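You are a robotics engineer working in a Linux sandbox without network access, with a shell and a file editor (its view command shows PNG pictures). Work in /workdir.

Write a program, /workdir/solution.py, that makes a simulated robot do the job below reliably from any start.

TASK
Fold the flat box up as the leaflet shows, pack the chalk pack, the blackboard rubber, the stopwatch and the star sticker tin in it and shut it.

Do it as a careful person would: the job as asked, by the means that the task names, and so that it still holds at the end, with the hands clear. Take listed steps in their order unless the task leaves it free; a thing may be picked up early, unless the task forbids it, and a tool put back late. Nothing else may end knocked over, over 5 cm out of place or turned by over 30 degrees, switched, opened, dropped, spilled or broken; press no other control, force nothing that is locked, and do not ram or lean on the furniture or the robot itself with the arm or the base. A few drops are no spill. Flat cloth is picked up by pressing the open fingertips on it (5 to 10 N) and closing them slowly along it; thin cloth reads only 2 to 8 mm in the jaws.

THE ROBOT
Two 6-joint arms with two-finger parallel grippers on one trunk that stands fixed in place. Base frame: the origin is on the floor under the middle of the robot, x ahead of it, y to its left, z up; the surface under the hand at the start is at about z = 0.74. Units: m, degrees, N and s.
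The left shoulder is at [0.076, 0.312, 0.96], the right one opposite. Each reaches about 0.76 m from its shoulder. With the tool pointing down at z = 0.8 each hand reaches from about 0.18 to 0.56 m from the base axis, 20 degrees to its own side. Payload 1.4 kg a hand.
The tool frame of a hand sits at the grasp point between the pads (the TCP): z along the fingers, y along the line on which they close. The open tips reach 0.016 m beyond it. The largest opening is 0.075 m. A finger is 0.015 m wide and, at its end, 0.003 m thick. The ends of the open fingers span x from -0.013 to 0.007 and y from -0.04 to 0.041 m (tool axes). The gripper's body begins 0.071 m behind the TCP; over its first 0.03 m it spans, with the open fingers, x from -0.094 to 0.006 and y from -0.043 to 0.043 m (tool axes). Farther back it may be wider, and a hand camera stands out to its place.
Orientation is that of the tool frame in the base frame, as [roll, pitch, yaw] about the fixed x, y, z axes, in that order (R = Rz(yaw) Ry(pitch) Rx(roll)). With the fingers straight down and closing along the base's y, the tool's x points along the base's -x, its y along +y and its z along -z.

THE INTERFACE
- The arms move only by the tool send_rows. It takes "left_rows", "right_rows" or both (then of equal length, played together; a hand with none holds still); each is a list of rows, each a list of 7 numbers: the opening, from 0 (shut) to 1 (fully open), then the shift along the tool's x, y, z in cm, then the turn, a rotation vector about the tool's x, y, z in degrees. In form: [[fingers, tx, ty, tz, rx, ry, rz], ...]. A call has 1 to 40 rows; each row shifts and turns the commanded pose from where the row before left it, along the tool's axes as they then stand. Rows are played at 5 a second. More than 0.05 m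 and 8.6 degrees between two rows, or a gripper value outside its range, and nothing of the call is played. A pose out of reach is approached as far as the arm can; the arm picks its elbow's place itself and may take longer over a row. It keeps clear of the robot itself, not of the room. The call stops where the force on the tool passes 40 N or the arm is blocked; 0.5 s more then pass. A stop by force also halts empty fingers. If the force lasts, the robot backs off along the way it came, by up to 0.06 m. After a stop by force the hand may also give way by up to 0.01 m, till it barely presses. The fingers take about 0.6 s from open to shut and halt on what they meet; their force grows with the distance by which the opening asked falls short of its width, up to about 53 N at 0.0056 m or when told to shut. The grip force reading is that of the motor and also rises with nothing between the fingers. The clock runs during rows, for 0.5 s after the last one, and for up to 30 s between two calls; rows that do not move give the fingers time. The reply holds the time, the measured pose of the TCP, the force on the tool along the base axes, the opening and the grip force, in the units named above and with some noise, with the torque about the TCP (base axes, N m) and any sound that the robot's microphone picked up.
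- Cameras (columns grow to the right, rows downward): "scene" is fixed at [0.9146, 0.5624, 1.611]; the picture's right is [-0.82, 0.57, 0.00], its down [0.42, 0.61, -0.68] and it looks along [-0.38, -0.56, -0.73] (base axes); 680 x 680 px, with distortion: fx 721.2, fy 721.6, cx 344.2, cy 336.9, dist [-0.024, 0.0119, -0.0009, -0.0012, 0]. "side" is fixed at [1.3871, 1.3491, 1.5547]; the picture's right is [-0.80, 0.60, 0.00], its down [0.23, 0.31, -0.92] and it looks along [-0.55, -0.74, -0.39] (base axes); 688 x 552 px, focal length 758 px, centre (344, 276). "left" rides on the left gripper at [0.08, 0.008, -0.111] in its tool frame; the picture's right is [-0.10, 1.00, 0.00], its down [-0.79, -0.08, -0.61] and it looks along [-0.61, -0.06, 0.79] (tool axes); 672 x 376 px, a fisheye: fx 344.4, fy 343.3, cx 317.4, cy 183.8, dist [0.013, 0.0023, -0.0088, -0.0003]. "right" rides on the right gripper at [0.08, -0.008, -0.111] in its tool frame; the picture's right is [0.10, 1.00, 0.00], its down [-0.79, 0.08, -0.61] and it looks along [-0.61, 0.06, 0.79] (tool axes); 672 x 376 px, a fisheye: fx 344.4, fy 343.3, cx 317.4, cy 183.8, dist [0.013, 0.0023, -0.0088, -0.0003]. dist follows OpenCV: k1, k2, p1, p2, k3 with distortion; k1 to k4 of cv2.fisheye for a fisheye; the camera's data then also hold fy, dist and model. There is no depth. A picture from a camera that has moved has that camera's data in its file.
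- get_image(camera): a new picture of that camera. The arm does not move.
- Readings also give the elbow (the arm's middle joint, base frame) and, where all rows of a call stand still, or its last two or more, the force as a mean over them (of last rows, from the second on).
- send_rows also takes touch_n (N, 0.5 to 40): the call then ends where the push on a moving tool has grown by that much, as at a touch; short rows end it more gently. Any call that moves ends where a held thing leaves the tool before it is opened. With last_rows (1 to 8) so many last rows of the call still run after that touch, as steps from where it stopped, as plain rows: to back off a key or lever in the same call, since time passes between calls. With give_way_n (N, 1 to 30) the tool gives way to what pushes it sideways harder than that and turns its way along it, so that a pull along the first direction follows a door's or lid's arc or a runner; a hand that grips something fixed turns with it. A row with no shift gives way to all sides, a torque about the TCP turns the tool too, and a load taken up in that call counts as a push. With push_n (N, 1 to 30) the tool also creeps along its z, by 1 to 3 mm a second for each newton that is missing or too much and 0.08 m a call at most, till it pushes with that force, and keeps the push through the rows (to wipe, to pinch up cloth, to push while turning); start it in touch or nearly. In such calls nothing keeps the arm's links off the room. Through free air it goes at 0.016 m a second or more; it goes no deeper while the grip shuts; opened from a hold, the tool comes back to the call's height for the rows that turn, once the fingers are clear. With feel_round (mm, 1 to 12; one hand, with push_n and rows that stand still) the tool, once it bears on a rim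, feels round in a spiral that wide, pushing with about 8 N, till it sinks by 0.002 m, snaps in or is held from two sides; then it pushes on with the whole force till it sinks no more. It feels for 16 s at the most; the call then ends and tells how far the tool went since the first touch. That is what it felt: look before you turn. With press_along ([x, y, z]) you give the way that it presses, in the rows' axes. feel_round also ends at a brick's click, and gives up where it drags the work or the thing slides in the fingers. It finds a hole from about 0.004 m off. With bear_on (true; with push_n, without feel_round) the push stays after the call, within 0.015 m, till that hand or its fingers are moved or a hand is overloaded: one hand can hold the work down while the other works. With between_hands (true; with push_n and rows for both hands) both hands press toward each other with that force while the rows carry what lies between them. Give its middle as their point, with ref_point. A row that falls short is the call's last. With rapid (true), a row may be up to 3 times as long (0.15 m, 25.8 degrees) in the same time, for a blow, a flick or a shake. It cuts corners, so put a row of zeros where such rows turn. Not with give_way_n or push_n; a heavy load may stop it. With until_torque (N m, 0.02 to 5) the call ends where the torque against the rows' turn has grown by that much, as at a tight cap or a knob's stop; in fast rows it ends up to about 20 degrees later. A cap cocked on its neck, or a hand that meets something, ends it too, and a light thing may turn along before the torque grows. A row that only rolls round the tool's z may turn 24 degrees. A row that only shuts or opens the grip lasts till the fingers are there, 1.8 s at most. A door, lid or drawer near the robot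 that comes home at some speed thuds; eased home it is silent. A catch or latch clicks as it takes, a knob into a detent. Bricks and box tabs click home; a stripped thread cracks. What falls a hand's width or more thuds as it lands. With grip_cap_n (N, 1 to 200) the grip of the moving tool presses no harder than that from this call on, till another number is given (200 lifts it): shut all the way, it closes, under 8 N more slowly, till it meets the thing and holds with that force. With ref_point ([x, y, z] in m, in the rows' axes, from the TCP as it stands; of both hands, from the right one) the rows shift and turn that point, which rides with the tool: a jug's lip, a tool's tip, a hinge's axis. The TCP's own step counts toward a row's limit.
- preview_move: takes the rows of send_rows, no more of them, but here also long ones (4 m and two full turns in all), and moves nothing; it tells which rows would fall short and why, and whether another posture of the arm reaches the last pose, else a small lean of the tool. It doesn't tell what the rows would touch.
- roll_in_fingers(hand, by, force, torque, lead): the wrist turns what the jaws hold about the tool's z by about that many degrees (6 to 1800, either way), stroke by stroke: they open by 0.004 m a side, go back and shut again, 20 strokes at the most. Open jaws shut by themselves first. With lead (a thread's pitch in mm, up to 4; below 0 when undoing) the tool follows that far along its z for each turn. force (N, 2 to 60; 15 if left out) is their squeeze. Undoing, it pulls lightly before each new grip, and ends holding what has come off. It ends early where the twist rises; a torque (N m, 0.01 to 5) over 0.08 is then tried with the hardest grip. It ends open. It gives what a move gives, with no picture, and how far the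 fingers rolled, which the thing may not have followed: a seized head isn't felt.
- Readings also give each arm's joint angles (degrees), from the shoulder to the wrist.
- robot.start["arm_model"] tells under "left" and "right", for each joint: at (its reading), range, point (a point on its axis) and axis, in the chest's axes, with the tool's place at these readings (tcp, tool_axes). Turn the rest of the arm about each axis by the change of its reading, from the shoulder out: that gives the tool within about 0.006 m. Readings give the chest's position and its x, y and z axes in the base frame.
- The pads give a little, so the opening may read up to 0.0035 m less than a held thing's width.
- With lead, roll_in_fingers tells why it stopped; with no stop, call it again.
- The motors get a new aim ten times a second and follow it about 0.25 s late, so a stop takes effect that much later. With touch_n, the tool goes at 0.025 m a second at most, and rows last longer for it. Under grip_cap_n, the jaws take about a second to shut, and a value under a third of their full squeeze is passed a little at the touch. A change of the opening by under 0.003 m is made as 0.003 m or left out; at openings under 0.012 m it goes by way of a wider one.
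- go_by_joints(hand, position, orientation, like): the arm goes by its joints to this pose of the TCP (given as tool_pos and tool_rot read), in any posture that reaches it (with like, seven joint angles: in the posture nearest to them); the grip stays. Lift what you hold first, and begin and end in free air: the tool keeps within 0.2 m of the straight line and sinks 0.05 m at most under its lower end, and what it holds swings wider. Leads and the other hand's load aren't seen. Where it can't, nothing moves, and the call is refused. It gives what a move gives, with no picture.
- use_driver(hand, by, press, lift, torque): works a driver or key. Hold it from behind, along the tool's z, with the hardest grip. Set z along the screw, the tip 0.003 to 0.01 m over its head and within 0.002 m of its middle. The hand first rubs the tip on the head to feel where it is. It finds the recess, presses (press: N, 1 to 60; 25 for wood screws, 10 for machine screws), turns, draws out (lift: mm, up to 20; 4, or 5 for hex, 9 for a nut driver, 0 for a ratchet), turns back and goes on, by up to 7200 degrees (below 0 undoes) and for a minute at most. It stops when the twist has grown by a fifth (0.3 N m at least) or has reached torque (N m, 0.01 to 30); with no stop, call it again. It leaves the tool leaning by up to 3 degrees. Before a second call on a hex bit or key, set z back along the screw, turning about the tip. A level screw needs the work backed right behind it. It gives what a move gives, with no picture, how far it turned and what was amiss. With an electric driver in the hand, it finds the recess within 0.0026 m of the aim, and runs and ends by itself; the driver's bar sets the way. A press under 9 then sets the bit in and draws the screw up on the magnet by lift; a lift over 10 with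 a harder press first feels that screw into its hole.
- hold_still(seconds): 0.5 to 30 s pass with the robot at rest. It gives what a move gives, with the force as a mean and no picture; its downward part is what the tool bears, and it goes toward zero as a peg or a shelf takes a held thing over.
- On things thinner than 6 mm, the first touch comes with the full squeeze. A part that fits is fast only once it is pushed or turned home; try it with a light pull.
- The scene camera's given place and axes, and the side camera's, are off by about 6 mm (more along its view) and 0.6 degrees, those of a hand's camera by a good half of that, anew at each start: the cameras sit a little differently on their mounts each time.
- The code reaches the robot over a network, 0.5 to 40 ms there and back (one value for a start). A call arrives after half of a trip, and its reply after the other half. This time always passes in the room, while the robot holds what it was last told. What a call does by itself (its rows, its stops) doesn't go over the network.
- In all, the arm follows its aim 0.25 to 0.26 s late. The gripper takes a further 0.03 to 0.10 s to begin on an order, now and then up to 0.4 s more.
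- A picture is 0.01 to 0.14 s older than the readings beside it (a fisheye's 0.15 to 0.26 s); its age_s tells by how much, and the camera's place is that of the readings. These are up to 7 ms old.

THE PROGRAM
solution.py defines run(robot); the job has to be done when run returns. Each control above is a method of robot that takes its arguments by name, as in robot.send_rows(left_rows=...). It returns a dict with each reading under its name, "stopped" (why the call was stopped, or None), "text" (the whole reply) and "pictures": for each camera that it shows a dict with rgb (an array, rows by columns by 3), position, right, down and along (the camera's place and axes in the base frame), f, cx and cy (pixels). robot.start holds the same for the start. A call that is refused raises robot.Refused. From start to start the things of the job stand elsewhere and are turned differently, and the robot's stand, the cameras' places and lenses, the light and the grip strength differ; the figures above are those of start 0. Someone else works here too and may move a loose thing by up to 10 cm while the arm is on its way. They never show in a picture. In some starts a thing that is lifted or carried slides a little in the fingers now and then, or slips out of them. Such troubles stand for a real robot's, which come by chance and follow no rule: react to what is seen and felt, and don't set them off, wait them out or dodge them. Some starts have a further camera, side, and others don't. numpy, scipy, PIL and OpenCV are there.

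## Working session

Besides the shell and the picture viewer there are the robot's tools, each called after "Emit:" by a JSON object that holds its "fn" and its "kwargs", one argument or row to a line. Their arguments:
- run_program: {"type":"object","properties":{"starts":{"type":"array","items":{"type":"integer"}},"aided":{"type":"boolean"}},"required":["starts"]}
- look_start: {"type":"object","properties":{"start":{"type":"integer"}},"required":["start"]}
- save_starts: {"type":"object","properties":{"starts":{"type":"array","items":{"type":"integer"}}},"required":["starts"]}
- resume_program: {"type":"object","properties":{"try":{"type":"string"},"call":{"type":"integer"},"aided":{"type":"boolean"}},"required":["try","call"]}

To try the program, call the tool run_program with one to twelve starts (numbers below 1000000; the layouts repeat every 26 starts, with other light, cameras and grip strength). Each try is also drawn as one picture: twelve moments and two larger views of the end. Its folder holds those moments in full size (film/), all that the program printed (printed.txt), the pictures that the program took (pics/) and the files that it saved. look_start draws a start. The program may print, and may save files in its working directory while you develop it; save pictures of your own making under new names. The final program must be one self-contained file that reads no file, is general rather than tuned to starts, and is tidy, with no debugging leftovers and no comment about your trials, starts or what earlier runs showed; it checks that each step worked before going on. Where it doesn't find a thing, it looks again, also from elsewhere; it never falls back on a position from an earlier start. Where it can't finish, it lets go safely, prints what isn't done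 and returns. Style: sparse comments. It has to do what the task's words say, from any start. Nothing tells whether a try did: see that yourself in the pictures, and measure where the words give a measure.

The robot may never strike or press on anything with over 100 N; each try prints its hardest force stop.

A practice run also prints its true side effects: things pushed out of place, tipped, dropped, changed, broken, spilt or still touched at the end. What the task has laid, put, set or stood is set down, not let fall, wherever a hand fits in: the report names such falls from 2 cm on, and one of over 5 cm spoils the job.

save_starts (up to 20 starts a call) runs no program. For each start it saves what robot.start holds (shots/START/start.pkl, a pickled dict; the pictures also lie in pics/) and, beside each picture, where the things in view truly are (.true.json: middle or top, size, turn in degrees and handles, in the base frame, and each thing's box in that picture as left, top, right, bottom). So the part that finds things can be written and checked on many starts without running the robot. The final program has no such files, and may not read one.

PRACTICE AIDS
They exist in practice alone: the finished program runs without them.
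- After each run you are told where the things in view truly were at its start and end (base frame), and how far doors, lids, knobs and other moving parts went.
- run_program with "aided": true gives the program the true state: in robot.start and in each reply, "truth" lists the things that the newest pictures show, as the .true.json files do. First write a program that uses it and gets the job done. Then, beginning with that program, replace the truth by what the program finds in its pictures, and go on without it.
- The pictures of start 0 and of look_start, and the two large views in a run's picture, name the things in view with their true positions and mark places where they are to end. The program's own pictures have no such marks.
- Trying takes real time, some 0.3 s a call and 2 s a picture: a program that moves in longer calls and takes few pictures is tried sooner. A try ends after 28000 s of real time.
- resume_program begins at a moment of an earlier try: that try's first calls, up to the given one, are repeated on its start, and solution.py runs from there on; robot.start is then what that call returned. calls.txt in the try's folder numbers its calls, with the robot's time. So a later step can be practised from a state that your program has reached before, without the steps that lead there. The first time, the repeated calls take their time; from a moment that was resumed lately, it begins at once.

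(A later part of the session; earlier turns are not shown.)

Emit:
{"fn": "run_program", "kwargs": {
  "starts": [162,163,164,165,166,167,168,169]
}}

```text
start 162: the program ran to its end; ended at 1609 s after 1206 calls; force stops 0; side effects: none; picture: runs/123_start162/film.png
truly, at the start (base frame, m): flat box middle [0.339, -0.198, 0.741], turned -73.0 degrees; chalk pack middle [0.557, 0.215, 0.754], turned -90.0 degrees; flat box inside top [0.341, -0.198, 0.743], turned -73.0 degrees; blackboard rubber middle [0.464, 0.218, 0.754], turned -97.0 degrees; stopwatch middle [0.551, 0.102, 0.753], turned -83.0 degrees; star sticker tin middle [0.456, 0.109, 0.753], turned -108.0 degrees; flat box left side middle [0.302, -0.078, 0.741], turned to 0.0 degrees (shut 90.0, open 0.0); desk things tray middle [0.506, 0.166, 0.746], turned -93.0 degrees; flat box left back ear middle [0.408, -0.045, 0.741], turned to 0.0 degrees (shut 90.0, open 0.0); flat box left front ear middle [0.194, -0.111, 0.741], turned to 0.0 degrees (shut 90.0, open 0.0); flat box front wall middle [0.233, -0.231, 0.741], turned to 0.0 degrees (shut 90.0, open 0.0); flat box back wall middle [0.445, -0.165, 0.741], turned to 0.0 degrees (shut 90.0, open 0.0); flat box wall top middle [0.206, -0.24, 0.741], turned to -0.0 degrees (shut 90.0, open 0.0); flat box inner wall middle [0.18, -0.248, 0.741], turned to -0.0 degrees (shut 90.0, open 0.0); flat box right side middle [0.376, -0.319, 0.741], turned to 0.0 degrees (shut 90.0, open 0.0); flat box left lid wing middle [0.515, -0.022, 0.741], turned to 0.0 degrees (shut 90.0, open 0.0)
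truly, at the end (base frame, m): flat box middle [0.337, -0.093, 0.741], turned -118.0 degrees; chalk pack middle [0.329, -0.045, 0.753], turned -118.0 degrees; flat box inside top [0.339, -0.094, 0.743], turned -118.0 degrees; blackboard rubber middle [0.384, -0.078, 0.753], turned 62.0 degrees; stopwatch middle [0.287, -0.132, 0.752], turned -177.0 degrees; star sticker tin middle [0.344, -0.159, 0.752], turned 127.0 degrees; flat box right back ear middle [0.375, -0.198, 0.766], turned to 90.0 degrees (shut 90.0, open 0.0); flat box right side middle [0.289, -0.183, 0.766], turned to 90.0 degrees (shut 90.0, open 0.0); flat box right lid wing middle [0.293, -0.18, 0.768], turned to 87.9 degrees (shut 90.0, open 0.0); flat box back wall middle [0.413, -0.134, 0.766], turned to 90.4 degrees (shut 90.0, open 0.0); flat box lid middle [0.341, -0.095, 0.787], turned to 92.1 degrees (shut 90.0, open 0.0); flat box right front ear middle [0.229, -0.117, 0.766], turned to 89.6 degrees (shut 90.0, open 0.0); desk things tray middle [0.504, 0.174, 0.746], turned -94.0 degrees; flat box wall top middle [0.264, -0.054, 0.791], turned to 82.6 degrees (shut 90.0, open 0.0); flat box left back ear middle [0.445, -0.068, 0.766], turned to 90.0 degrees (shut 90.0, open 0.0); flat box lid flap middle [0.273, -0.059, 0.764], turned to 97.7 degrees (shut 90.0, open 0.0)
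truly, parts that move: flat box left side turns from 90 (shut) to 0 (open) degrees: 0 at the start, 0 to 160.3 on the way, 90 at the end; flat box left back ear turns from 90 (shut) to 0 (open) degrees: 0 at the start, -76.8 to 152.3 on the way, 90 at the end; flat box left front ear turns from 90 (shut) to 0 (open) degrees: 0 at the start, -76.8 to 139.7 on the way, 89.6 at the end; flat box front wall turns from 90 (shut) to 0 (open) degrees: 0 at the start, -1.9 to 90.6 on the way, 89.5 at the end; flat box back wall turns from 90 (shut) to 0 (open) degrees: 0 at the start, -0.5 to 90.5 on the way, 90.4 at the end; flat box wall top turns from 90 (shut) to 0 (open) degrees: -0 at the start, -0.1 to 98.4 on the way, 82.6 at the end; flat box inner wall turns from 90 (shut) to 0 (open) degrees: -0 at the start, -0 to 110.5 on the way, 96.5 at the end; flat box right side turns from 90 (shut) to 0 (open) degrees: 0 at the start, 0 to 151.2 on the way, 90 at the end
The box is folded, packed and shut.

start 163: the program ran to its end; ended at 1751 s after 1281 calls; force stops 0; side effects: none; picture: runs/123_start163/film.png
truly, at the start (base frame, m): flat box middle [0.325, -0.154, 0.741], turned -119.0 degrees; chalk pack middle [0.546, 0.146, 0.754], turned 79.0 degrees; flat box inside top [0.326, -0.155, 0.743], turned -119.0 degrees; blackboard rubber middle [0.637, 0.126, 0.754], turned 72.0 degrees; stopwatch middle [0.571, 0.256, 0.753], turned 86.0 degrees; star sticker tin middle [0.663, 0.233, 0.753], turned 61.0 degrees; flat box left side middle [0.385, -0.043, 0.741], turned to 0.0 degrees (shut 90.0, open 0.0); flat box front wall middle [0.227, -0.1, 0.741], turned to -0.0 degrees (shut 90.0, open 0.0); flat box wall top middle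 [0.203, -0.087, 0.741], turned to -0.0 degrees (shut 90.0, open 0.0); flat box left front ear middle [0.287, 0.011, 0.741], turned to -0.0 degrees (shut 90.0, open 0.0); flat box inner wall middle [0.179, -0.074, 0.741], turned to -0.0 degrees (shut 90.0, open 0.0); flat box back wall middle [0.422, -0.207, 0.741], turned to -0.0 degrees (shut 90.0, open 0.0); flat box left back ear middle [0.482, -0.097, 0.741], turned to 0.0 degrees (shut 90.0, open 0.0); flat box right side middle [0.264, -0.264, 0.741], turned to 0.0 degrees (shut 90.0, open 0.0); flat box right front ear middle [0.165, -0.21, 0.741], turned to -0.0 degrees (shut 90.0, open 0.0); flat box right back ear middle [0.361, -0.318, 0.741], turned to 0.0 degrees (shut 90.0, open 0.0)
truly, at the end (base frame, m): flat box middle [0.358, -0.102, 0.741], turned -117.0 degrees; chalk pack middle [0.351, -0.055, 0.753], turned -117.0 degrees; flat box inside top [0.36, -0.103, 0.743], turned -117.0 degrees; blackboard rubber middle [0.405, -0.085, 0.753], turned -118.0 degrees; stopwatch middle [0.303, -0.131, 0.752], turned 70.0 degrees; star sticker tin middle [0.366, -0.17, 0.752], turned -15.0 degrees; flat box right back ear middle [0.398, -0.206, 0.766], turned to 90.0 degrees (shut 90.0, open 0.0); flat box right lid wing middle [0.316, -0.19, 0.772], turned to 87.9 degrees (shut 90.0, open 0.0); flat box right side middle [0.312, -0.192, 0.766], turned to 90.3 degrees (shut 90.0, open 0.0); flat box back wall middle [0.436, -0.142, 0.766], turned to 88.4 degrees (shut 90.0, open 0.0); flat box lid middle [0.364, -0.105, 0.791], turned to 91.0 degrees (shut 90.0, open 0.0); flat box right front ear middle [0.251, -0.128, 0.766], turned to 89.6 degrees (shut 90.0, open 0.0); desk things tray middle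 [0.607, 0.178, 0.746], turned 77.0 degrees; flat box wall top middle [0.284, -0.064, 0.791], turned to 80.2 degrees (shut 90.0, open 0.0); flat box lid flap middle [0.294, -0.069, 0.772], turned to 97.9 degrees (shut 90.0, open 0.0); flat box inner wall middle [0.287, -0.066, 0.768], turned to 98.9 degrees (shut 90.0, open 0.0)
truly, parts that move: flat box left side turns from 90 (shut) to 0 (open) degrees: 0 at the start, 0 to 160.3 on the way, 90.3 at the end; flat box front wall turns from 90 (shut) to 0 (open) degrees: -0 at the start, -2.2 to 90.6 on the way, 89.5 at the end; flat box wall top turns from 90 (shut) to 0 (open) degrees: -0 at the start, -0.1 to 98.5 on the way, 80.2 at the end; flat box left front ear turns from 90 (shut) to 0 (open) degrees: -0 at the start, -76.9 to 139.6 on the way, 89.6 at the end; flat box inner wall turns from 90 (shut) to 0 (open) degrees: -0 at the start, -0.1 to 110.1 on the way, 98.9 at the end; flat box back wall turns from 90 (shut) to 0 (open) degrees: -0 at the start, -2.2 to 90.5 on the way, 88.4 at the end; flat box left back ear turns from 90 (shut) to 0 (open) degrees: 0 at the start, -76.8 to 152.1 on the way, 90.1 at the end; flat box right side turns from 90 (shut) to 0 (open) degrees: 0 at the start, 0 to 148.8 on the way, 90.3 at the end
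The box is folded, packed and shut.

start 164: the program ran to its end; ended at 432 s after 262 calls; force stops 0; side effects: none; picture: runs/123_start164/film.png
truly, at the start (base frame, m): flat box middle [0.318, -0.169, 0.741], turned -133.0 degrees; chalk pack middle [0.497, 0.194, 0.754], turned 40.0 degrees; flat box inside top [0.32, -0.17, 0.743], turned -133.0 degrees; blackboard rubber middle [0.554, 0.121, 0.754], turned 33.0 degrees; stopwatch middle [0.587, 0.263, 0.753], turned 47.0 degrees; star sticker tin middle [0.643, 0.186, 0.753], turned 22.0 degrees; flat box front wall middle [0.236, -0.094, 0.741], turned to -0.0 degrees (shut 90.0, open 0.0); flat box wall top middle [0.216, -0.075, 0.741], turned to -0.0 degrees (shut 90.0, open 0.0); flat box inner wall middle [0.196, -0.056, 0.741], turned to -0.0 degrees (shut 90.0, open 0.0); flat box left front ear middle [0.321, 0.0, 0.741], turned to -0.0 degrees (shut 90.0, open 0.0); flat box left side middle [0.404, -0.076, 0.741], turned to 0.0 degrees (shut 90.0, open 0.0); flat box right front ear middle [0.15, -0.186, 0.741], turned to -0.0 degrees (shut 90.0, open 0.0); flat box right side middle [0.233, -0.262, 0.741], turned to 0.0 degrees (shut 90.0, open 0.0); desk things tray middle [0.567, 0.187, 0.746], turned 37.0 degrees; flat box back wall middle [0.4, -0.244, 0.741], turned to -0.0 degrees (shut 90.0, open 0.0); flat box left back ear middle [0.485, -0.151, 0.741], turned to 0.0 degrees (shut 90.0, open 0.0)
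truly, at the end (base frame, m): flat box middle [0.318, -0.169, 0.741], turned -133.0 degrees; chalk pack middle [0.497, 0.194, 0.754], turned 40.0 degrees; flat box inside top [0.32, -0.17, 0.743], turned -133.0 degrees; blackboard rubber middle [0.554, 0.121, 0.754], turned 33.0 degrees; stopwatch middle [0.587, 0.263, 0.753], turned 47.0 degrees; star sticker tin middle [0.643, 0.186, 0.753], turned 22.0 degrees; flat box right lid wing middle [0.402, -0.404, 0.741], turned to 0.0 degrees (shut 90.0, open 0.0); flat box right back ear middle [0.315, -0.337, 0.741], turned to 0.0 degrees (shut 90.0, open 0.0); flat box lid middle [0.479, -0.316, 0.741], turned to 0.0 degrees (shut 90.0, open 0.0); flat box right side middle [0.233, -0.262, 0.741], turned to 0.0 degrees (shut 90.0, open 0.0); flat box back wall middle [0.4, -0.244, 0.741], turned to -0.0 degrees (shut 90.0, open 0.0); flat box lid flap middle [0.553, -0.385, 0.741], turned to 0.0 degrees (shut 90.0, open 0.0); flat box left lid wing middle [0.559, -0.233, 0.741], turned to 0.0 degrees (shut 90.0, open 0.0); flat box right front ear middle [0.15, -0.186, 0.741], turned to -0.0 degrees (shut 90.0, open 0.0); flat box left back ear middle [0.485, -0.151, 0.741], turned to 0.0 degrees (shut 90.0, open 0.0); desk things tray middle [0.567, 0.187, 0.746], turned 37.0 degrees
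truly, parts that move: flat box front wall turns from 90 (shut) to 0 (open) degrees: -0 at the start, -0 to -0 on the way, -0 at the end; flat box wall top turns from 90 (shut) to 0 (open) degrees: -0 at the start, -0 to -0 on the way, -0 at the end; flat box inner wall turns from 90 (shut) to 0 (open) degrees: -0 at the start, -0 to -0 on the way, -0 at the end; flat box left front ear turns from 90 (shut) to 0 (open) degrees: -0 at the start, -0 to -0 on the way, -0 at the end; flat box left side turns from 90 (shut) to 0 (open) degrees: 0 at the start, 0 to 0 on the way, 0 at the end; flat box right front ear turns from 90 (shut) to 0 (open) degrees: -0 at the start, -0 to -0 on the way, -0 at the end; flat box right side turns from 90 (shut) to 0 (open) degrees: 0 at the start, 0 to 0 on the way, 0 at the end; flat box back wall turns from 90 (shut) to 0 (open) degrees: -0 at the start, -0 to -0 on the way, -0 at the end
Stuck at: the cameras could not be squared with the flat box. Not done: finding the flat box, folding its walls, folding its lid, packing it, shutting it.

start 165: the program ran to its end; ended at 1665 s after 1231 calls; force stops 0; side effects: none; picture: runs/123_start165/film.png
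truly, at the start (base frame, m): flat box middle [0.369, -0.242, 0.741], turned -133.0 degrees; chalk pack middle [0.542, 0.071, 0.754], turned 49.0 degrees; flat box inside top [0.371, -0.243, 0.743], turned -133.0 degrees; blackboard rubber middle [0.611, 0.008, 0.754], turned 42.0 degrees; stopwatch middle [0.62, 0.154, 0.753], turned 56.0 degrees; star sticker tin middle [0.687, 0.087, 0.753], turned 31.0 degrees; flat box front wall middle [0.288, -0.166, 0.741], turned to -0.0 degrees (shut 90.0, open 0.0); flat box wall top middle [0.267, -0.147, 0.741], turned to -0.0 degrees (shut 90.0, open 0.0); flat box inner wall middle [0.247, -0.129, 0.741], turned to -0.0 degrees (shut 90.0, open 0.0); flat box right front ear middle [0.201, -0.258, 0.741], turned to -0.0 degrees (shut 90.0, open 0.0); flat box left front ear middle [0.372, -0.073, 0.741], turned to -0.0 degrees (shut 90.0, open 0.0); flat box right side middle [0.284, -0.335, 0.741], turned to 0.0 degrees (shut 90.0, open 0.0); flat box left side middle [0.455, -0.149, 0.741], turned to 0.0 degrees (shut 90.0, open 0.0); flat box back wall middle [0.451, -0.317, 0.741], turned to -0.0 degrees (shut 90.0, open 0.0); flat box right back ear middle [0.365, -0.409, 0.741], turned to 0.0 degrees (shut 90.0, open 0.0); flat box left back ear middle [0.536, -0.224, 0.741], turned to 0.0 degrees (shut 90.0, open 0.0)
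truly, at the end (base frame, m): flat box middle [0.357, -0.09, 0.741], turned -116.0 degrees; chalk pack middle [0.345, -0.043, 0.753], turned -116.0 degrees; flat box inside top [0.358, -0.091, 0.743], turned -116.0 degrees; blackboard rubber middle [0.404, -0.072, 0.753], turned 64.0 degrees; stopwatch middle [0.314, -0.124, 0.752], turned -9.0 degrees; star sticker tin middle [0.364, -0.151, 0.752], turned -78.0 degrees; flat box right back ear middle [0.4, -0.193, 0.766], turned to 90.0 degrees (shut 90.0, open 0.0); flat box right side middle [0.313, -0.181, 0.766], turned to 90.8 degrees (shut 90.0, open 0.0); flat box right lid wing middle [0.316, -0.179, 0.768], turned to 88.0 degrees (shut 90.0, open 0.0); flat box back wall middle [0.435, -0.128, 0.766], turned to 90.3 degrees (shut 90.0, open 0.0); flat box lid middle [0.361, -0.092, 0.787], turned to 92.1 degrees (shut 90.0, open 0.0); flat box right front ear middle [0.25, -0.119, 0.766], turned to 89.6 degrees (shut 90.0, open 0.0); flat box wall top middle [0.282, -0.054, 0.791], turned to 82.3 degrees (shut 90.0, open 0.0); flat box lid flap middle [0.291, -0.059, 0.764], turned to 98.1 degrees (shut 90.0, open 0.0); flat box inner wall middle [0.285, -0.056, 0.767], turned to 96.8 degrees (shut 90.0, open 0.0); flat box left back ear middle [0.464, -0.06, 0.766], turned to 90.5 degrees (shut 90.0, open 0.0)
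truly, parts that move: flat box front wall turns from 90 (shut) to 0 (open) degrees: -0 at the start, -0.7 to 90.6 on the way, 89.5 at the end; flat box wall top turns from 90 (shut) to 0 (open) degrees: -0 at the start, -0.2 to 98.4 on the way, 82.3 at the end; flat box inner wall turns from 90 (shut) to 0 (open) degrees: -0 at the start, -0.1 to 100.1 on the way, 96.8 at the end; flat box right front ear turns from 90 (shut) to 0 (open) degrees: -0 at the start, -71.7 to 140.1 on the way, 89.6 at the end; flat box left front ear turns from 90 (shut) to 0 (open) degrees: -0 at the start, -77 to 140 on the way, 89.6 at the end; flat box right side turns from 90 (shut) to 0 (open) degrees: 0 at the start, 0 to 158.6 on the way, 90.8 at the end; flat box left side turns from 90 (shut) to 0 (open) degrees: 0 at the start, 0 to 160.3 on the way, 90.1 at the end; flat box back wall turns from 90 (shut) to 0 (open) degrees: -0 at the start, -2.1 to 90.5 on the way, 90.3 at the end
The box is folded, packed and shut.

start 166: the program ran to its end; ended at 1591 s after 1192 calls; force stops 1, the hardest at 40 N; side effects: none; picture: runs/123_start166/film.png
truly, at the start (base frame, m): flat box middle [0.467, -0.224, 0.741], turned -127.0 degrees; chalk pack middle [0.533, 0.155, 0.754], turned -134.0 degrees; flat box inside top [0.469, -0.225, 0.743], turned -127.0 degrees; blackboard rubber middle [0.468, 0.222, 0.754], turned -141.0 degrees; stopwatch middle [0.45, 0.077, 0.753], turned -127.0 degrees; star sticker tin middle [0.387, 0.148, 0.753], turned -152.0 degrees; flat box inner wall middle [0.335, -0.123, 0.741], turned to -0.0 degrees (shut 90.0, open 0.0); flat box wall top middle [0.356, -0.139, 0.741], turned to -0.0 degrees (shut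 90.0, open 0.0); flat box front wall middle [0.379, -0.156, 0.741], turned to -0.0 degrees (shut 90.0, open 0.0); flat box right front ear middle [0.301, -0.256, 0.741], turned to -0.0 degrees (shut 90.0, open 0.0); flat box left front ear middle [0.454, -0.055, 0.741], turned to -0.0 degrees (shut 90.0, open 0.0); flat box right side middle [0.391, -0.324, 0.741], turned to 0.0 degrees (shut 90.0, open 0.0); flat box left side middle [0.544, -0.123, 0.741], turned to 0.0 degrees (shut 90.0, open 0.0); flat box back wall middle [0.556, -0.291, 0.741], turned to -0.0 degrees (shut 90.0, open 0.0); flat box right back ear middle [0.479, -0.391, 0.741], turned to 0.0 degrees (shut 90.0, open 0.0); desk things tray middle [0.462, 0.155, 0.746], turned -137.0 degrees
truly, at the end (base frame, m): flat box middle [0.336, -0.09, 0.741], turned -118.0 degrees; chalk pack middle [0.33, -0.042, 0.753], turned 62.0 degrees; flat box inside top [0.338, -0.091, 0.743], turned -118.0 degrees; blackboard rubber middle [0.389, -0.072, 0.753], turned 63.0 degrees; stopwatch middle [0.293, -0.123, 0.752], turned -44.0 degrees; star sticker tin middle [0.343, -0.152, 0.752], turned 112.0 degrees; flat box right back ear middle [0.375, -0.195, 0.766], turned to 90.0 degrees (shut 90.0, open 0.0); flat box right side middle [0.289, -0.18, 0.766], turned to 90.0 degrees (shut 90.0, open 0.0); flat box right lid wing middle [0.293, -0.178, 0.768], turned to 87.9 degrees (shut 90.0, open 0.0); desk things tray middle [0.456, 0.158, 0.746], turned -136.0 degrees; flat box back wall middle [0.413, -0.131, 0.766], turned to 90.4 degrees (shut 90.0, open 0.0); flat box lid middle [0.341, -0.092, 0.787], turned to 92.1 degrees (shut 90.0, open 0.0); flat box wall top middle [0.263, -0.051, 0.791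], turned to 83.3 degrees (shut 90.0, open 0.0); flat box lid flap middle [0.272, -0.056, 0.764], turned to 98.0 degrees (shut 90.0, open 0.0); flat box inner wall middle [0.266, -0.053, 0.767], turned to 95.8 degrees (shut 90.0, open 0.0); flat box left back ear middle [0.445, -0.064, 0.766], turned to 90.1 degrees (shut 90.0, open 0.0)
truly, parts that move: flat box inner wall turns from 90 (shut) to 0 (open) degrees: -0 at the start, -0 to 99.8 on the way, 95.8 at the end; flat box wall top turns from 90 (shut) to 0 (open) degrees: -0 at the start, -0.1 to 98.5 on the way, 83.3 at the end; flat box front wall turns from 90 (shut) to 0 (open) degrees: -0 at the start, -1.5 to 90.6 on the way, 89.5 at the end; flat box right front ear turns from 90 (shut) to 0 (open) degrees: -0 at the start, -54.7 to 139.8 on the way, 89.6 at the end; flat box left front ear turns from 90 (shut) to 0 (open) degrees: -0 at the start, -76.6 to 140.1 on the way, 89.6 at the end; flat box right side turns from 90 (shut) to 0 (open) degrees: 0 at the start, 0 to 153.5 on the way, 90 at the end; flat box left side turns from 90 (shut) to 0 (open) degrees: 0 at the start, 0 to 160.2 on the way, 90 at the end; flat box back wall turns from 90 (shut) to 0 (open) degrees: -0 at the start, -5.6 to 90.5 on the way, 90.4 at the end
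The box is folded, packed and shut.

start 167: the program ran to its end; ended at 1462 s after 1062 calls; force stops 0; side effects: none; picture: runs/123_start167/film.png
truly, at the start (base frame, m): flat box middle [0.403, -0.168, 0.741], turned -105.0 degrees; chalk pack middle [0.559, 0.065, 0.754], turned -176.0 degrees; flat box inside top [0.404, -0.168, 0.743], turned -105.0 degrees; blackboard rubber middle [0.554, 0.158, 0.754], turned 177.0 degrees; stopwatch middle [0.445, 0.061, 0.753], turned -169.0 degrees; star sticker tin middle [0.444, 0.156, 0.753], turned 166.0 degrees; flat box front wall middle [0.295, -0.139, 0.741], turned to -0.0 degrees (shut 90.0, open 0.0); flat box wall top middle [0.268, -0.132, 0.741], turned to -0.0 degrees (shut 90.0, open 0.0); flat box left front ear middle [0.327, -0.017, 0.741], turned to -0.0 degrees (shut 90.0, open 0.0); flat box inner wall middle [0.242, -0.125, 0.741], turned to -0.0 degrees (shut 90.0, open 0.0); flat box left side middle [0.436, -0.046, 0.741], turned to 0.0 degrees (shut 90.0, open 0.0); flat box right front ear middle [0.262, -0.26, 0.741], turned to -0.0 degrees (shut 90.0, open 0.0); flat box right side middle [0.37, -0.29, 0.741], turned to 0.0 degrees (shut 90.0, open 0.0); flat box back wall middle [0.51, -0.197, 0.741], turned to -0.0 degrees (shut 90.0, open 0.0); flat box left back ear middle [0.542, -0.075, 0.741], turned to 0.0 degrees (shut 90.0, open 0.0); desk things tray middle [0.505, 0.111, 0.746], turned -179.0 degrees
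truly, at the end (base frame, m): flat box middle [0.323, -0.102, 0.741], turned -114.0 degrees; chalk pack middle [0.312, -0.056, 0.753], turned 65.0 degrees; flat box inside top [0.325, -0.103, 0.743], turned -114.0 degrees; blackboard rubber middle [0.37, -0.084, 0.753], turned 66.0 degrees; stopwatch middle [0.282, -0.137, 0.752], turned -103.0 degrees; star sticker tin middle [0.334, -0.163, 0.752], turned 133.0 degrees; flat box right back ear middle [0.369, -0.204, 0.766], turned to 90.0 degrees (shut 90.0, open 0.0); flat box right side middle [0.281, -0.195, 0.766], turned to 90.1 degrees (shut 90.0, open 0.0); flat box right lid wing middle [0.285, -0.192, 0.768], turned to 87.9 degrees (shut 90.0, open 0.0); flat box back wall middle [0.402, -0.137, 0.766], turned to 90.4 degrees (shut 90.0, open 0.0); flat box lid middle [0.327, -0.104, 0.787], turned to 92.1 degrees (shut 90.0, open 0.0); flat box right front ear middle [0.217, -0.134, 0.766], turned to 89.6 degrees (shut 90.0, open 0.0); flat box wall top middle [0.247, -0.068, 0.791], turned to 83.3 degrees (shut 90.0, open 0.0); flat box lid flap middle [0.256, -0.072, 0.764], turned to 97.5 degrees (shut 90.0, open 0.0); flat box left back ear middle [0.429, -0.069, 0.766], turned to 90.3 degrees (shut 90.0, open 0.0); flat box inner wall middle [0.25, -0.069, 0.767], turned to 95.8 degrees (shut 90.0, open 0.0)
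truly, parts that move: flat box front wall turns from 90 (shut) to 0 (open) degrees: -0 at the start, -2.3 to 90.6 on the way, 89.5 at the end; flat box wall top turns from 90 (shut) to 0 (open) degrees: -0 at the start, -0.1 to 98.5 on the way, 83.3 at the end; flat box left front ear turns from 90 (shut) to 0 (open) degrees: -0 at the start, -77.4 to 139.4 on the way, 89.6 at the end; flat box inner wall turns from 90 (shut) to 0 (open) degrees: -0 at the start, -0 to 99.7 on the way, 95.8 at the end; flat box left side turns from 90 (shut) to 0 (open) degrees: 0 at the start, 0 to 160.4 on the way, 90.1 at the end; flat box right front ear turns from 90 (shut) to 0 (open) degrees: -0 at the start, -34.2 to 138.4 on the way, 89.6 at the end; flat box right side turns from 90 (shut) to 0 (open) degrees: 0 at the start, 0 to 148.1 on the way, 90.1 at the end; flat box back wall turns from 90 (shut) to 0 (open) degrees: -0 at the start, -7 to 90.5 on the way, 90.4 at the end
The box is folded, packed and shut.

start 168: the program ran to its end; ended at 1565 s after 1125 calls; force stops 0; side effects: none; picture: runs/123_start168/film.png
truly, at the start (base frame, m): flat box middle [0.389, -0.186, 0.741], turned -129.0 degrees; chalk pack middle [0.658, 0.177, 0.754], turned -30.0 degrees; flat box inside top [0.39, -0.187, 0.743], turned -129.0 degrees; blackboard rubber middle [0.609, 0.097, 0.754], turned -37.0 degrees; stopwatch middle [0.754, 0.117, 0.753], turned -23.0 degrees; star sticker tin middle [0.701, 0.037, 0.753], turned -48.0 degrees; flat box front wall middle [0.303, -0.116, 0.741], turned to -0.0 degrees (shut 90.0, open 0.0); flat box wall top middle [0.281, -0.099, 0.741], turned to -0.0 degrees (shut 90.0, open 0.0); flat box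 inner wall middle [0.26, -0.082, 0.741], turned to -0.0 degrees (shut 90.0, open 0.0); flat box right front ear middle [0.222, -0.214, 0.741], turned to -0.0 degrees (shut 90.0, open 0.0); flat box right side middle [0.31, -0.284, 0.741], turned to 0.0 degrees (shut 90.0, open 0.0); flat box left front ear middle [0.381, -0.017, 0.741], turned to -0.0 degrees (shut 90.0, open 0.0); flat box left side middle [0.468, -0.088, 0.741], turned to 0.0 degrees (shut 90.0, open 0.0); flat box back wall middle [0.476, -0.256, 0.741], turned to -0.0 degrees (shut 90.0, open 0.0); flat box right back ear middle [0.396, -0.354, 0.741], turned to 0.0 degrees (shut 90.0, open 0.0); flat box left back ear middle [0.554, -0.158, 0.741], turned to 0.0 degrees (shut 90.0, open 0.0)
truly, at the end (base frame, m): flat box middle [0.336, -0.104, 0.741], turned -120.0 degrees; chalk pack middle [0.333, -0.054, 0.753], turned -121.0 degrees; flat box inside top [0.338, -0.105, 0.743], turned -120.0 degrees; blackboard rubber middle [0.386, -0.09, 0.753], turned -120.0 degrees; stopwatch middle [0.29, -0.136, 0.752], turned -116.0 degrees; star sticker tin middle [0.342, -0.167, 0.752], turned -112.0 degrees; flat box right back ear middle [0.371, -0.21, 0.766], turned to 90.0 degrees (shut 90.0, open 0.0); flat box right side middle [0.285, -0.192, 0.766], turned to 90.0 degrees (shut 90.0, open 0.0); flat box right lid wing middle [0.289, -0.19, 0.768], turned to 87.9 degrees (shut 90.0, open 0.0); flat box back wall middle [0.411, -0.147, 0.766], turned to 90.4 degrees (shut 90.0, open 0.0); flat box lid middle [0.34, -0.106, 0.787], turned to 92.1 degrees (shut 90.0, open 0.0); flat box right front ear middle [0.228, -0.125, 0.766], turned to 89.6 degrees (shut 90.0, open 0.0); leaflet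 middle [0.669, -0.542, 0.873], turned -147.0 degrees; flat box wall top middle [0.264, -0.062, 0.791], turned to 81.3 degrees (shut 90.0, open 0.0); flat box lid flap middle [0.273, -0.068, 0.764], turned to 98.1 degrees (shut 90.0, open 0.0); flat box left back ear middle [0.445, -0.082, 0.766], turned to 90.2 degrees (shut 90.0, open 0.0)
truly, parts that move: flat box front wall turns from 90 (shut) to 0 (open) degrees: -0 at the start, -0.7 to 90.6 on the way, 89.5 at the end; flat box wall top turns from 90 (shut) to 0 (open) degrees: -0 at the start, -0.1 to 98.4 on the way, 81.3 at the end; flat box inner wall turns from 90 (shut) to 0 (open) degrees: -0 at the start, -0 to 110.5 on the way, 97.8 at the end; flat box right front ear turns from 90 (shut) to 0 (open) degrees: -0 at the start, -61.4 to 139.8 on the way, 89.6 at the end; flat box right side turns from 90 (shut) to 0 (open) degrees: 0 at the start, 0 to 155.5 on the way, 90 at the end; flat box left front ear turns from 90 (shut) to 0 (open) degrees: -0 at the start, -77.2 to 139.1 on the way, 89.6 at the end; flat box left side turns from 90 (shut) to 0 (open) degrees: 0 at the start, 0 to 160.4 on the way, 90.1 at the end; flat box back wall turns from 90 (shut) to 0 (open) degrees: -0 at the start, -2.1 to 90.5 on the way, 90.4 at the end
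The box is folded, packed and shut.

start 169: the program ran to its end; ended at 1575 s after 1170 calls; force stops 0; side effects: none; picture: runs/123_start169/film.png
truly, at the start (base frame, m): flat box middle [0.309, -0.124, 0.741], turned -147.0 degrees; chalk pack middle [0.627, 0.169, 0.754], turned 19.0 degrees; flat box inside top [0.31, -0.125, 0.743], turned -147.0 degrees; blackboard rubber middle [0.655, 0.081, 0.754], turned 12.0 degrees; stopwatch middle [0.736, 0.202, 0.753], turned 26.0 degrees; star sticker tin middle [0.761, 0.11, 0.753], turned 1.0 degrees; flat box front wall middle [0.248, -0.031, 0.741], turned to -0.0 degrees (shut 90.0, open 0.0); flat box left side middle [0.415, -0.054, 0.741], turned to 0.0 degrees (shut 90.0, open 0.0); flat box back wall middle [0.371, -0.217, 0.741], turned to -0.0 degrees (shut 90.0, open 0.0); flat box wall top middle [0.233, -0.007, 0.741], turned to -0.0 degrees (shut 90.0, open 0.0); flat box right side middle [0.204, -0.193, 0.741], turned to 0.0 degrees (shut 90.0, open 0.0); flat box left front ear middle [0.353, 0.04, 0.741], turned to -0.0 degrees (shut 90.0, open 0.0); flat box left back ear middle [0.476, -0.147, 0.741], turned to 0.0 degrees (shut 90.0, open 0.0); flat box inner wall middle [0.218, 0.016, 0.741], turned to -0.0 degrees (shut 90.0, open 0.0); flat box right front ear middle [0.142, -0.099, 0.741], turned to -0.0 degrees (shut 90.0, open 0.0); flat box right back ear middle [0.265, -0.285, 0.741], turned to 0.0 degrees (shut 90.0, open 0.0)
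truly, at the end (base frame, m): flat box middle [0.352, -0.093, 0.741], turned -117.0 degrees; chalk pack middle [0.345, -0.046, 0.753], turned 62.0 degrees; flat box inside top [0.354, -0.094, 0.743], turned -117.0 degrees; blackboard rubber middle [0.404, -0.071, 0.753], turned 64.0 degrees; stopwatch middle [0.307, -0.124, 0.752], turned -11.0 degrees; star sticker tin middle [0.361, -0.152, 0.752], turned -67.0 degrees; flat box right back ear middle [0.393, -0.197, 0.766], turned to 90.0 degrees (shut 90.0, open 0.0); flat box right side middle [0.306, -0.184, 0.766], turned to 89.7 degrees (shut 90.0, open 0.0); flat box right lid wing middle [0.31, -0.181, 0.768], turned to 87.9 degrees (shut 90.0, open 0.0); flat box back wall middle [0.429, -0.132, 0.766], turned to 90.4 degrees (shut 90.0, open 0.0); flat box lid middle [0.357, -0.095, 0.787], turned to 92.1 degrees (shut 90.0, open 0.0); flat box right front ear middle [0.245, -0.12, 0.766], turned to 89.6 degrees (shut 90.0, open 0.0); leaflet middle [0.739, -0.43, 0.873], turned -124.0 degrees; flat box wall top middle [0.278, -0.055, 0.791], turned to 82.2 degrees (shut 90.0, open 0.0); flat box lid flap middle [0.288, -0.06, 0.764], turned to 98.7 degrees (shut 90.0, open 0.0); flat box inner wall middle [0.281, -0.057, 0.767], turned to 96.9 degrees (shut 90.0, open 0.0)
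truly, parts that move: flat box front wall turns from 90 (shut) to 0 (open) degrees: -0 at the start, -1.3 to 90.7 on the way, 89.5 at the end; flat box left side turns from 90 (shut) to 0 (open) degrees: 0 at the start, 0 to 160.4 on the way, 90 at the end; flat box back wall turns from 90 (shut) to 0 (open) degrees: -0 at the start, -0 to 90.4 on the way, 90.4 at the end; flat box wall top turns from 90 (shut) to 0 (open) degrees: -0 at the start, -0.1 to 98.5 on the way, 82.2 at the end; flat box right side turns from 90 (shut) to 0 (open) degrees: 0 at the start, 0 to 147 on the way, 89.7 at the end; flat box left front ear turns from 90 (shut) to 0 (open) degrees: -0 at the start, -77.2 to 138.6 on the way, 89.6 at the end; flat box left back ear turns from 90 (shut) to 0 (open) degrees: 0 at the start, -77.1 to 153.1 on the way, 90 at the end; flat box inner wall turns from 90 (shut) to 0 (open) degrees: -0 at the start, -0 to 110.8 on the way, 96.9 at the end
The box is folded, packed and shut.
```

```bash
cd /workdir && grep -n "squared" -B62 -A30 job.py; cat rp0.py
```

```text
150-        """Look for the flat blank with the scene camera, and with the hands' if that fails."""
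151-        views = [self.scene]
152-        for attempt in range(5):
153-            if attempt:
154-                arm = self.arms[attempt % 2]
155-                self.go({arm: parking(arm)[1 + attempt // 2].but(R=natural(arm, parking(arm)[1 + attempt // 2].p))})
156-                views.append(self.hand_view(arm))
157-            else:
158-                self.stand_aside(edge_points(self.box))
159-                views.append(self.scene_view())
160-            box = search_roughly(views[-1], Box([0.4, 0, TABLE], 0), 0.36, range(0, 360, 2))
161-            if Fix(views[-1].moved(), box).good:
162-                self.box, self.tray = box, TRAY.at((0.5, 0.1, TABLE), 0).found(views, 0.55)[0]
163-                self.chart(views)
164-                return views
165-        raise GiveUp('the flat box is nowhere to be seen')
166-
167-    def tour(self, arm, count=9):
168-        """Picture the flat blank from postures that differ as much as they can."""
169-        aims = self.viewpoints(arm, edge_points(self.box))
170-        joints = np.array([inverse(arm.side, aim.tcp, aim.R)[0] for aim in aims]) * [2, 1.5, 1.5, 1, 1.3, 0.6]
171-        chosen = [0] if aims else []
172-        while len(chosen) < min(count, len(aims)):
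173-            chosen.append(np.linalg.norm(joints[:, None] - joints[chosen], axis=-1).min(1).argmax())
174-        fixes = []
175-        while chosen:
176-            nearest = min(chosen, key=lambda i: np.abs(inverse(arm.side, aims[i].tcp, aims[i].R)[0] - arm.q).max())
177-            chosen.remove(nearest)
178-            with suppress(Again):
179-                self.go({arm: aims[nearest]})
180-                view = self.hand_view(arm)
181-                fixes.append((view.joints, Fix(view, self.box)))
182-                view.shelve()
183-        self.stand_aside(edge_points(self.box), [arm])
184-        return fixes
185-
186-    def survey(self):
187-        """Find the blank, and use it to learn where the hands and the cameras really are."""
188-        given = self.scene.pose
189-        for _ in range(3):
190-            self.scene.pose = given
191-            views = self.find_blank()
192-            fixes = {arm: self.tour(arm) for arm in self.arms}
193-            scene = self.scene_view()
194-            now = search(scene, search_roughly(scene, self.box, 0.12, range(-20, 21, 2)), 0.03, range(-4, 5, 2))[1]
195-            before = search(views[1], self.box, 0.03, range(-4, 5, 2))[1]
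196-            good = min(sum(fix.good for _, fix in own) for own in fixes.values())
197-            if np.linalg.norm(now.origin - before.origin) > 0.007 or good < 5:
198-                continue
199-            self.box = calibrate(self.box, Fix(scene, now), fixes)
200-            for arm, own in fixes.items():
201-                arm.aim = Aim(arm.tip(), arm.pose()[1], SPAN)
202-                for q, fix in own:
203-                    fix.view.pose = arm.camera(q, arm.errors)
204-                    views.append(fix.view)
205-            Q = turn(Z, self.box.yaw - now.yaw)
206-            scene.pose = self.box.origin + Q @ (given[0] - now.origin), Q @ given[1]
207-            resect(scene, self.box, SCENE_DOUBT, (8, 5, 3, 3))
208-            views[0].pose = views[1].pose = scene.pose
209-            self.scene, self.tray = scene, self.tray.found(views + [scene], 0.15)[0]
210-            self.chart(views + [scene])
211-            return
212:        raise GiveUp('the cameras could not be squared with the flat box')
213-
214-    def box_view(self, arm=None):
215-        view = self.hand_view(arm) if arm else self.scene_view()
216-        balls = np.concatenate([arm_balls(own.side, own.joints(), np.array(own.width)) for own in self.arms])
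217-        return view.hidden_by(balls, np.tile(RADII, 2) + 0.025)
218-
219-    def glance(self):
220-        return [self.box_view()] + [self.box_view(arm) for arm in self.arms
221-                                    if self.in_sight(arm, [arm.aim], edge_points(self.box))[0] > 20]
222-
223-    def expect(self, *outcomes):
224-        """The outcomes, the likeliest first. Each has an angle and a doubt for some folds, the chief one first."""
225-        self.outcomes = outcomes
226-        self.box = folded_to(self.box, outcomes[0])
227-
228-    def fit(self, views, place):
229-        """The outcome that fits best: the share of its edges that were found, the box, and what is still vague."""
230-        fits = []
231-        for rank, folds in enumerate(self.outcomes):
232-            doubts = {name: doubt for name, (_, doubt) in folds.items() if doubt}
233-            box, score, share, spread = track(views, folded_to(place, folds), doubts)
234-            vague = [name for i, name in enumerate(doubts) if spread[name] > (12 if i else max(3, doubts[name] / 8))]
235-            fits.append((score - 2 * rank, share, box, vague if spread['place'] < 2 else NAMES))
236-        best, share, box, vague = max(fits, key=lambda fit: fit[0])
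237-        rivals = [rival for score, _, rival, _ in fits if score > best - 6]
238-        disputed = [name for name in NAMES if any(abs(rival.angles[name] - box.angles[name]) > 20 for rival in rivals)]
239-        return share, box, vague + disputed
240-
241-    def refind(self, view, radius):
242-        """Search one view for a box that isn't where it was; its lid may have been bent as well."""
"""replay a run's survey, store the calibration"""
import sys,pickle
src=open('/workdir/mem.py').read();exec(src)
pickle.dump(dict(errors=[a.errors for a in job.arms],mount=[a.mount for a in job.arms],scene=job.scene.pose,woods={k:c.woods for k,c in job.cameras.items()},box=(job.box.origin,job.box.yaw),table=vars(job.table),tray=(job.tray.origin,job.tray.yaw),wall=job.right.wall),open(f'/workdir/v/cal_{run_}.pkl','wb'))
```

View /workdir/runs/123_start164/film.png

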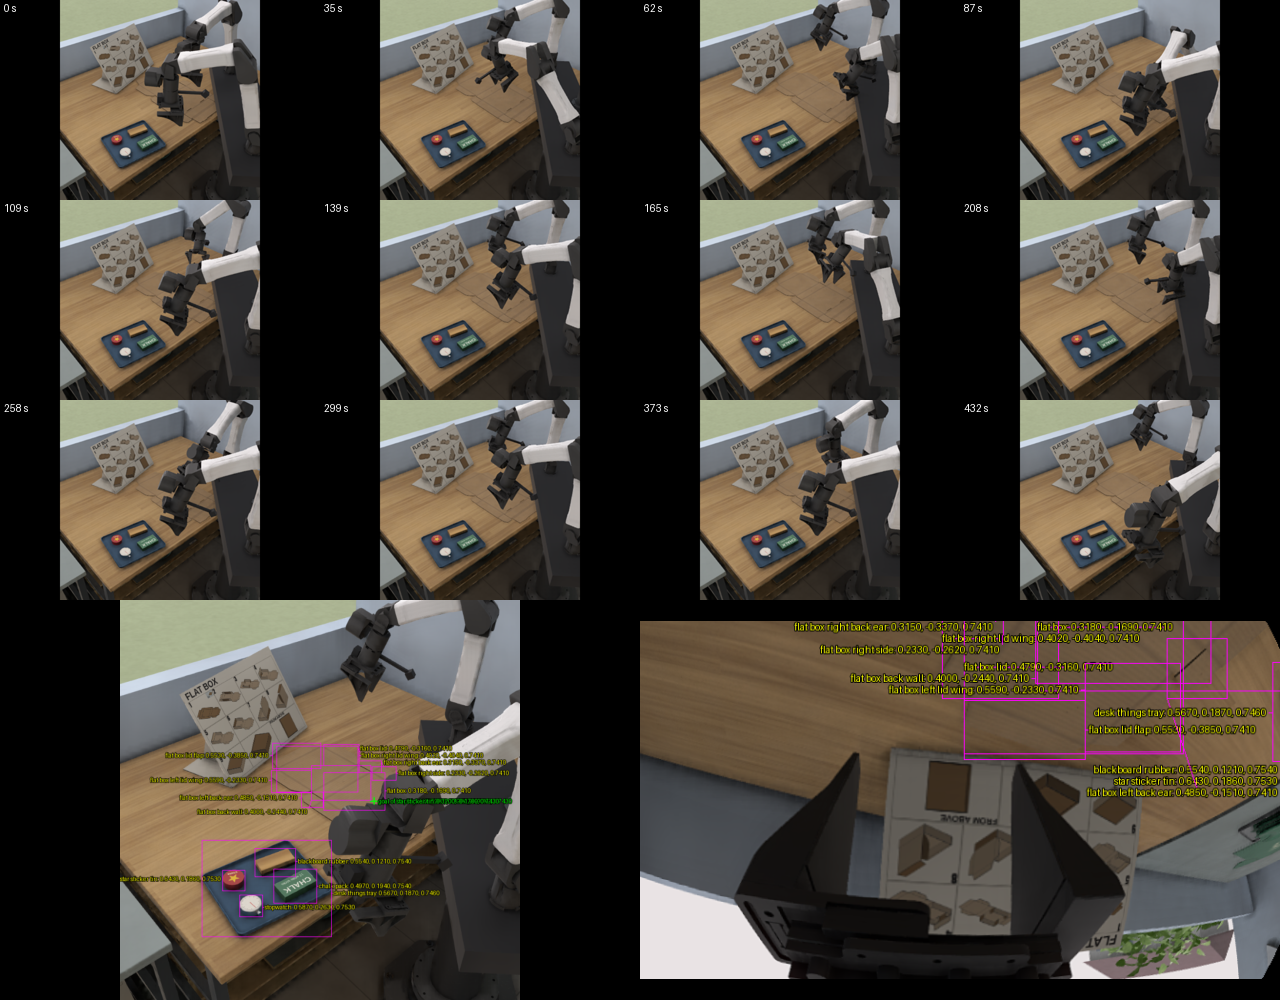

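View /workdir/runs/123_start163/film.png

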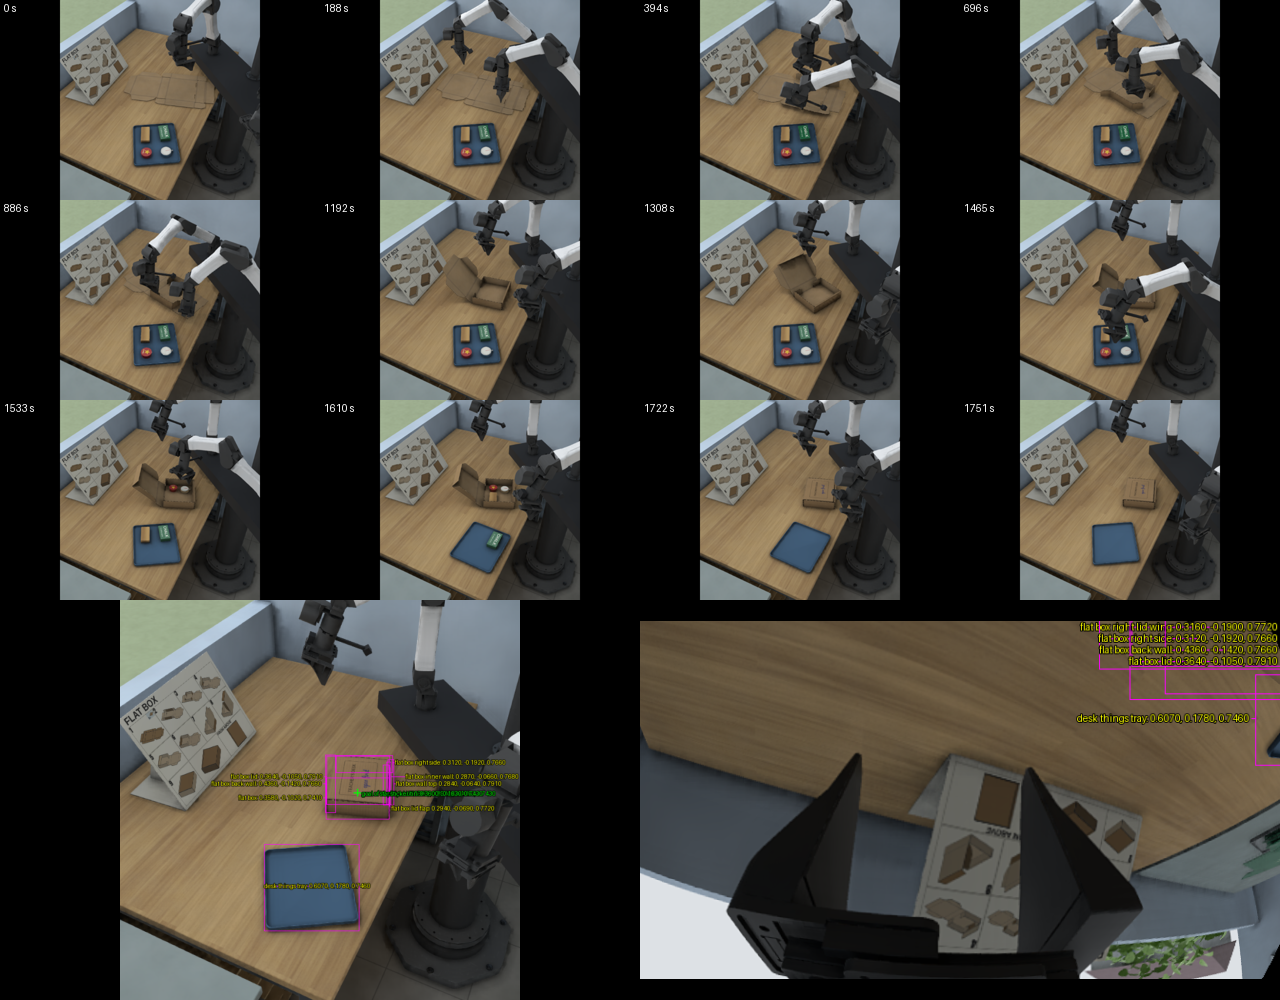

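```bash
cd /workdir && cat mem.py; sed -n 60,148p job.py; ls runs/123_start164/pics | grep scene | grep png; sed -n '/def press_lid/,/^class\|^$/p' lid.py | head -5; grep -n "def " lid.py
```

```text
"""replay a run's survey pictures through solution.py with mock arms: peak memory"""
import sys,glob,json,time,resource,numpy as np,cv2
from tl import load
exec(open('/workdir/solution.py').read())
m=open('/workdir/mock2.py').read();exec(m[m.index('def rpy'):m.index('BENDS=')])
run_=sys.argv[1];st=int(run_.split('start')[1])
def pic(f):
    d=json.load(open(f[:-3]+'json'));d['rgb']=cv2.imread(f)[...,::-1].copy();return d
fs=sorted(glob.glob(f'/workdir/runs/{run_}/pics/*.png'),key=lambda f:int(f.split('/')[-1].split('_')[0]))
peak=lambda:resource.getrusage(0).ru_maxrss//1024
class R(Mock):
    def __init__(s):
        Mock.__init__(s,st%26);s.start=dict(s.start,pictures={c:pic(f'/workdir/runs/{run_}/pics/000_{c}.png') for c in('scene','left','right')})
        s.q={c:[f for f in fs if f.endswith(c+'.png') and '/000_' not in f] for c in('scene','left','right')}
    def get_image(s,camera): return dict(pictures={camera:pic(s.q[camera].pop(0))},text='')
def wrapf(name):
    f=globals()[name]
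    def g(*a,**k):
        t=time.time();r=f(*a,**k);print(name,'%.1fs'%(time.time()-t),rss(),peak());return r
    globals()[name]=g
for n in('search_roughly','calibrate','Table'): wrapf(n)
print('base',rss());job=Packer(R())
for a in job.arms: a.mount=Arm(type('B',(),dict(reply=load(st%26))),a.name).mount
job.survey();print('survey',rss(),peak(),job.box.origin,job.box.yaw,job.tray.origin,job.tray.yaw)
class Station:
    """The robot with what it knows of the box, the table and the tray."""

    def __init__(self, robot):
        self.bot = Bot(robot)
        self.arms = self.left, self.right = self.bot.left, self.bot.right
        self.box = Box([0.4, -0.1, TABLE], -120)
        self.cameras = {name: Camera() for name in ('scene', 'left', 'right')}
        self.scene = self.cameras['scene'].view(robot.start['pictures']['scene'])
        self.lenses = {arm: View(robot.start['pictures'][arm.name]) for arm in self.arms}
        self.table = self.tray = self.kept_free = None
        self.hazards = []  # where a box that is lost from sight may be
        self.outcomes, self.goes = [{}], Counter()
        self.chance = np.random.default_rng(0)

    def other(self, arm):
        return self.right if arm is self.left else self.left

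    @property
    def around(self):
        return [thing for thing in (self.table, self.tray and Grown(self.tray, 0.012)) if thing] + self.hazards

    def go(self, goals, *more):
        berth = 0
        for chance in [None] + 8 * [self.chance]:
            try:
                if travel(self.bot, goals, [self.box, *self.around, *more], berth, chance):
                    return
            except Short as reason:
                self.note(reason)
                berth = 0.03
        raise Again('no free way for the arms')

    def note(self, *what):
        pass

    def view(self, camera):
        return self.cameras[camera].view(self.bot.call('get_image', camera=camera)['pictures'][camera])

    def scene_view(self):
        view = self.view('scene')
        view.pose = self.scene.pose
        return view

    def hand_view(self, arm):
        self.bot.wait(0.5)
        view = self.view(arm.name)
        view.joints = arm.joints_of(view.pose)
        view.pose = arm.camera(view.joints, arm.errors)
        return view

    def in_sight(self, arm, aims, points):
        """How many of the points the hand's camera has in its picture, clear of the fingers, at each aim."""
        lens, counts = self.lenses[arm], []
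        for aim in aims:
            pose = aim.tcp + aim.R @ arm.mount[0], aim.R @ arm.mount[1]
            u, v = (lens.project(points, pose) / lens.size).T
            near = np.linalg.norm(points - pose[0], axis=1) < 0.45
            counts.append((near & (np.abs(u - 0.5) < 0.47) & (v > 0.03) & (v < 0.7)).sum())
        return np.array(counts)

    def viewpoints(self, arm, points, height=0.08):
        """Poses from which the hand's camera shows a good part of the points, the best first."""
        aims = []
        for _ in range(700):
            p = np.r_[points.mean(0)[:2] + self.chance.uniform(-0.22, 0.22, 2), TABLE + height + self.chance.uniform(0, 0.11)]
            aims.append(Aim(p, attitude(*self.chance.uniform(0, [360, 35, 360])), 0 if len(arm.load) else SPAN))
        free = margins(arm, [[aim] for aim in aims], [Grown(thing, 0.015) for thing in [self.box, *self.around]]) > 0.022
        aims = [aim for aim, ok in zip(aims, free) if ok and aim.p[0] > 0.2]
        counts = self.in_sight(arm, aims, points)
        return [aims[i] for i in np.argsort(-counts) if counts[i] > 0.45 * counts.max()]

    def stand_aside(self, points, arms=None):
        """Park the arms where they hide least of the points from the scene camera."""
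        eye, goals = self.scene.pose[0], {}
        for arm in arms or self.arms:
            places = parking(arm)[:3]
            balls = Sweep(arm, places).balls
            zoom = (eye[2] - TABLE) / (eye[2] - balls[..., 2:])
            gaps = np.linalg.norm((eye + (balls - eye) * zoom)[:, :, None] - points, axis=-1) - zoom * RADII[:, None]
            hidden = (gaps.min(1) < 0.035).mean(1)
            there = np.array([np.linalg.norm(place.p - arm.aim.p) < 0.01 for place in places])
            goals[arm] = places[np.argmin(hidden + [0.04, 0, 0.06] - 0.07 * there)]
        self.go(goals)

    def chart(self, views):
        self.table = Table(views, self.box, self.tray)
        self.right.wall = min(self.right.wall, self.table.right_end - 0.035)

000_scene.png
005_scene.png
103_scene.png
109_scene.png
199_scene.png
204_scene.png
294_scene.png
16:def swung(box, angle, share=0.77):
22:def clear(arm, paths, stages, skip=()):
28:def astride(box, first_lean, last_lean):
30:    def at(angle, out=52, ahead=30, force=(0, 0, 0)):
38:def on_left_wing(box, flip, out, lean):
40:    def at(angle, wing, force=0):
51:    def with_front_held(self, options, stages):
54:    def raise_back(self):
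60:        def plan(y, lean, trail):
61:            def at(stage, force=0):
93:    def fold_flap(self, name):
118:        def at(angle, share):
134:    def crease_tuck(self):
138:        def plan(camera, x, top, slant):
142:            def at(angle, depth, width=75):
169:    def shut_lid(self):
201:    def from_front(self, y, z):
205:    def backstop(self, arm, worker):
215:    def ease_in(self, push):
231:    def lid_angle(self):
236:    def bend_lid(self, push, start):
245:    def swing_over(self, push, wing):
259:    def draw_back(self, push):
267:    def press_home(self, push):
277:    def is_raised(self, now):
280:    def is_creased(self, now):
283:    def lid_flaps(self):
290:    def close(self):
```

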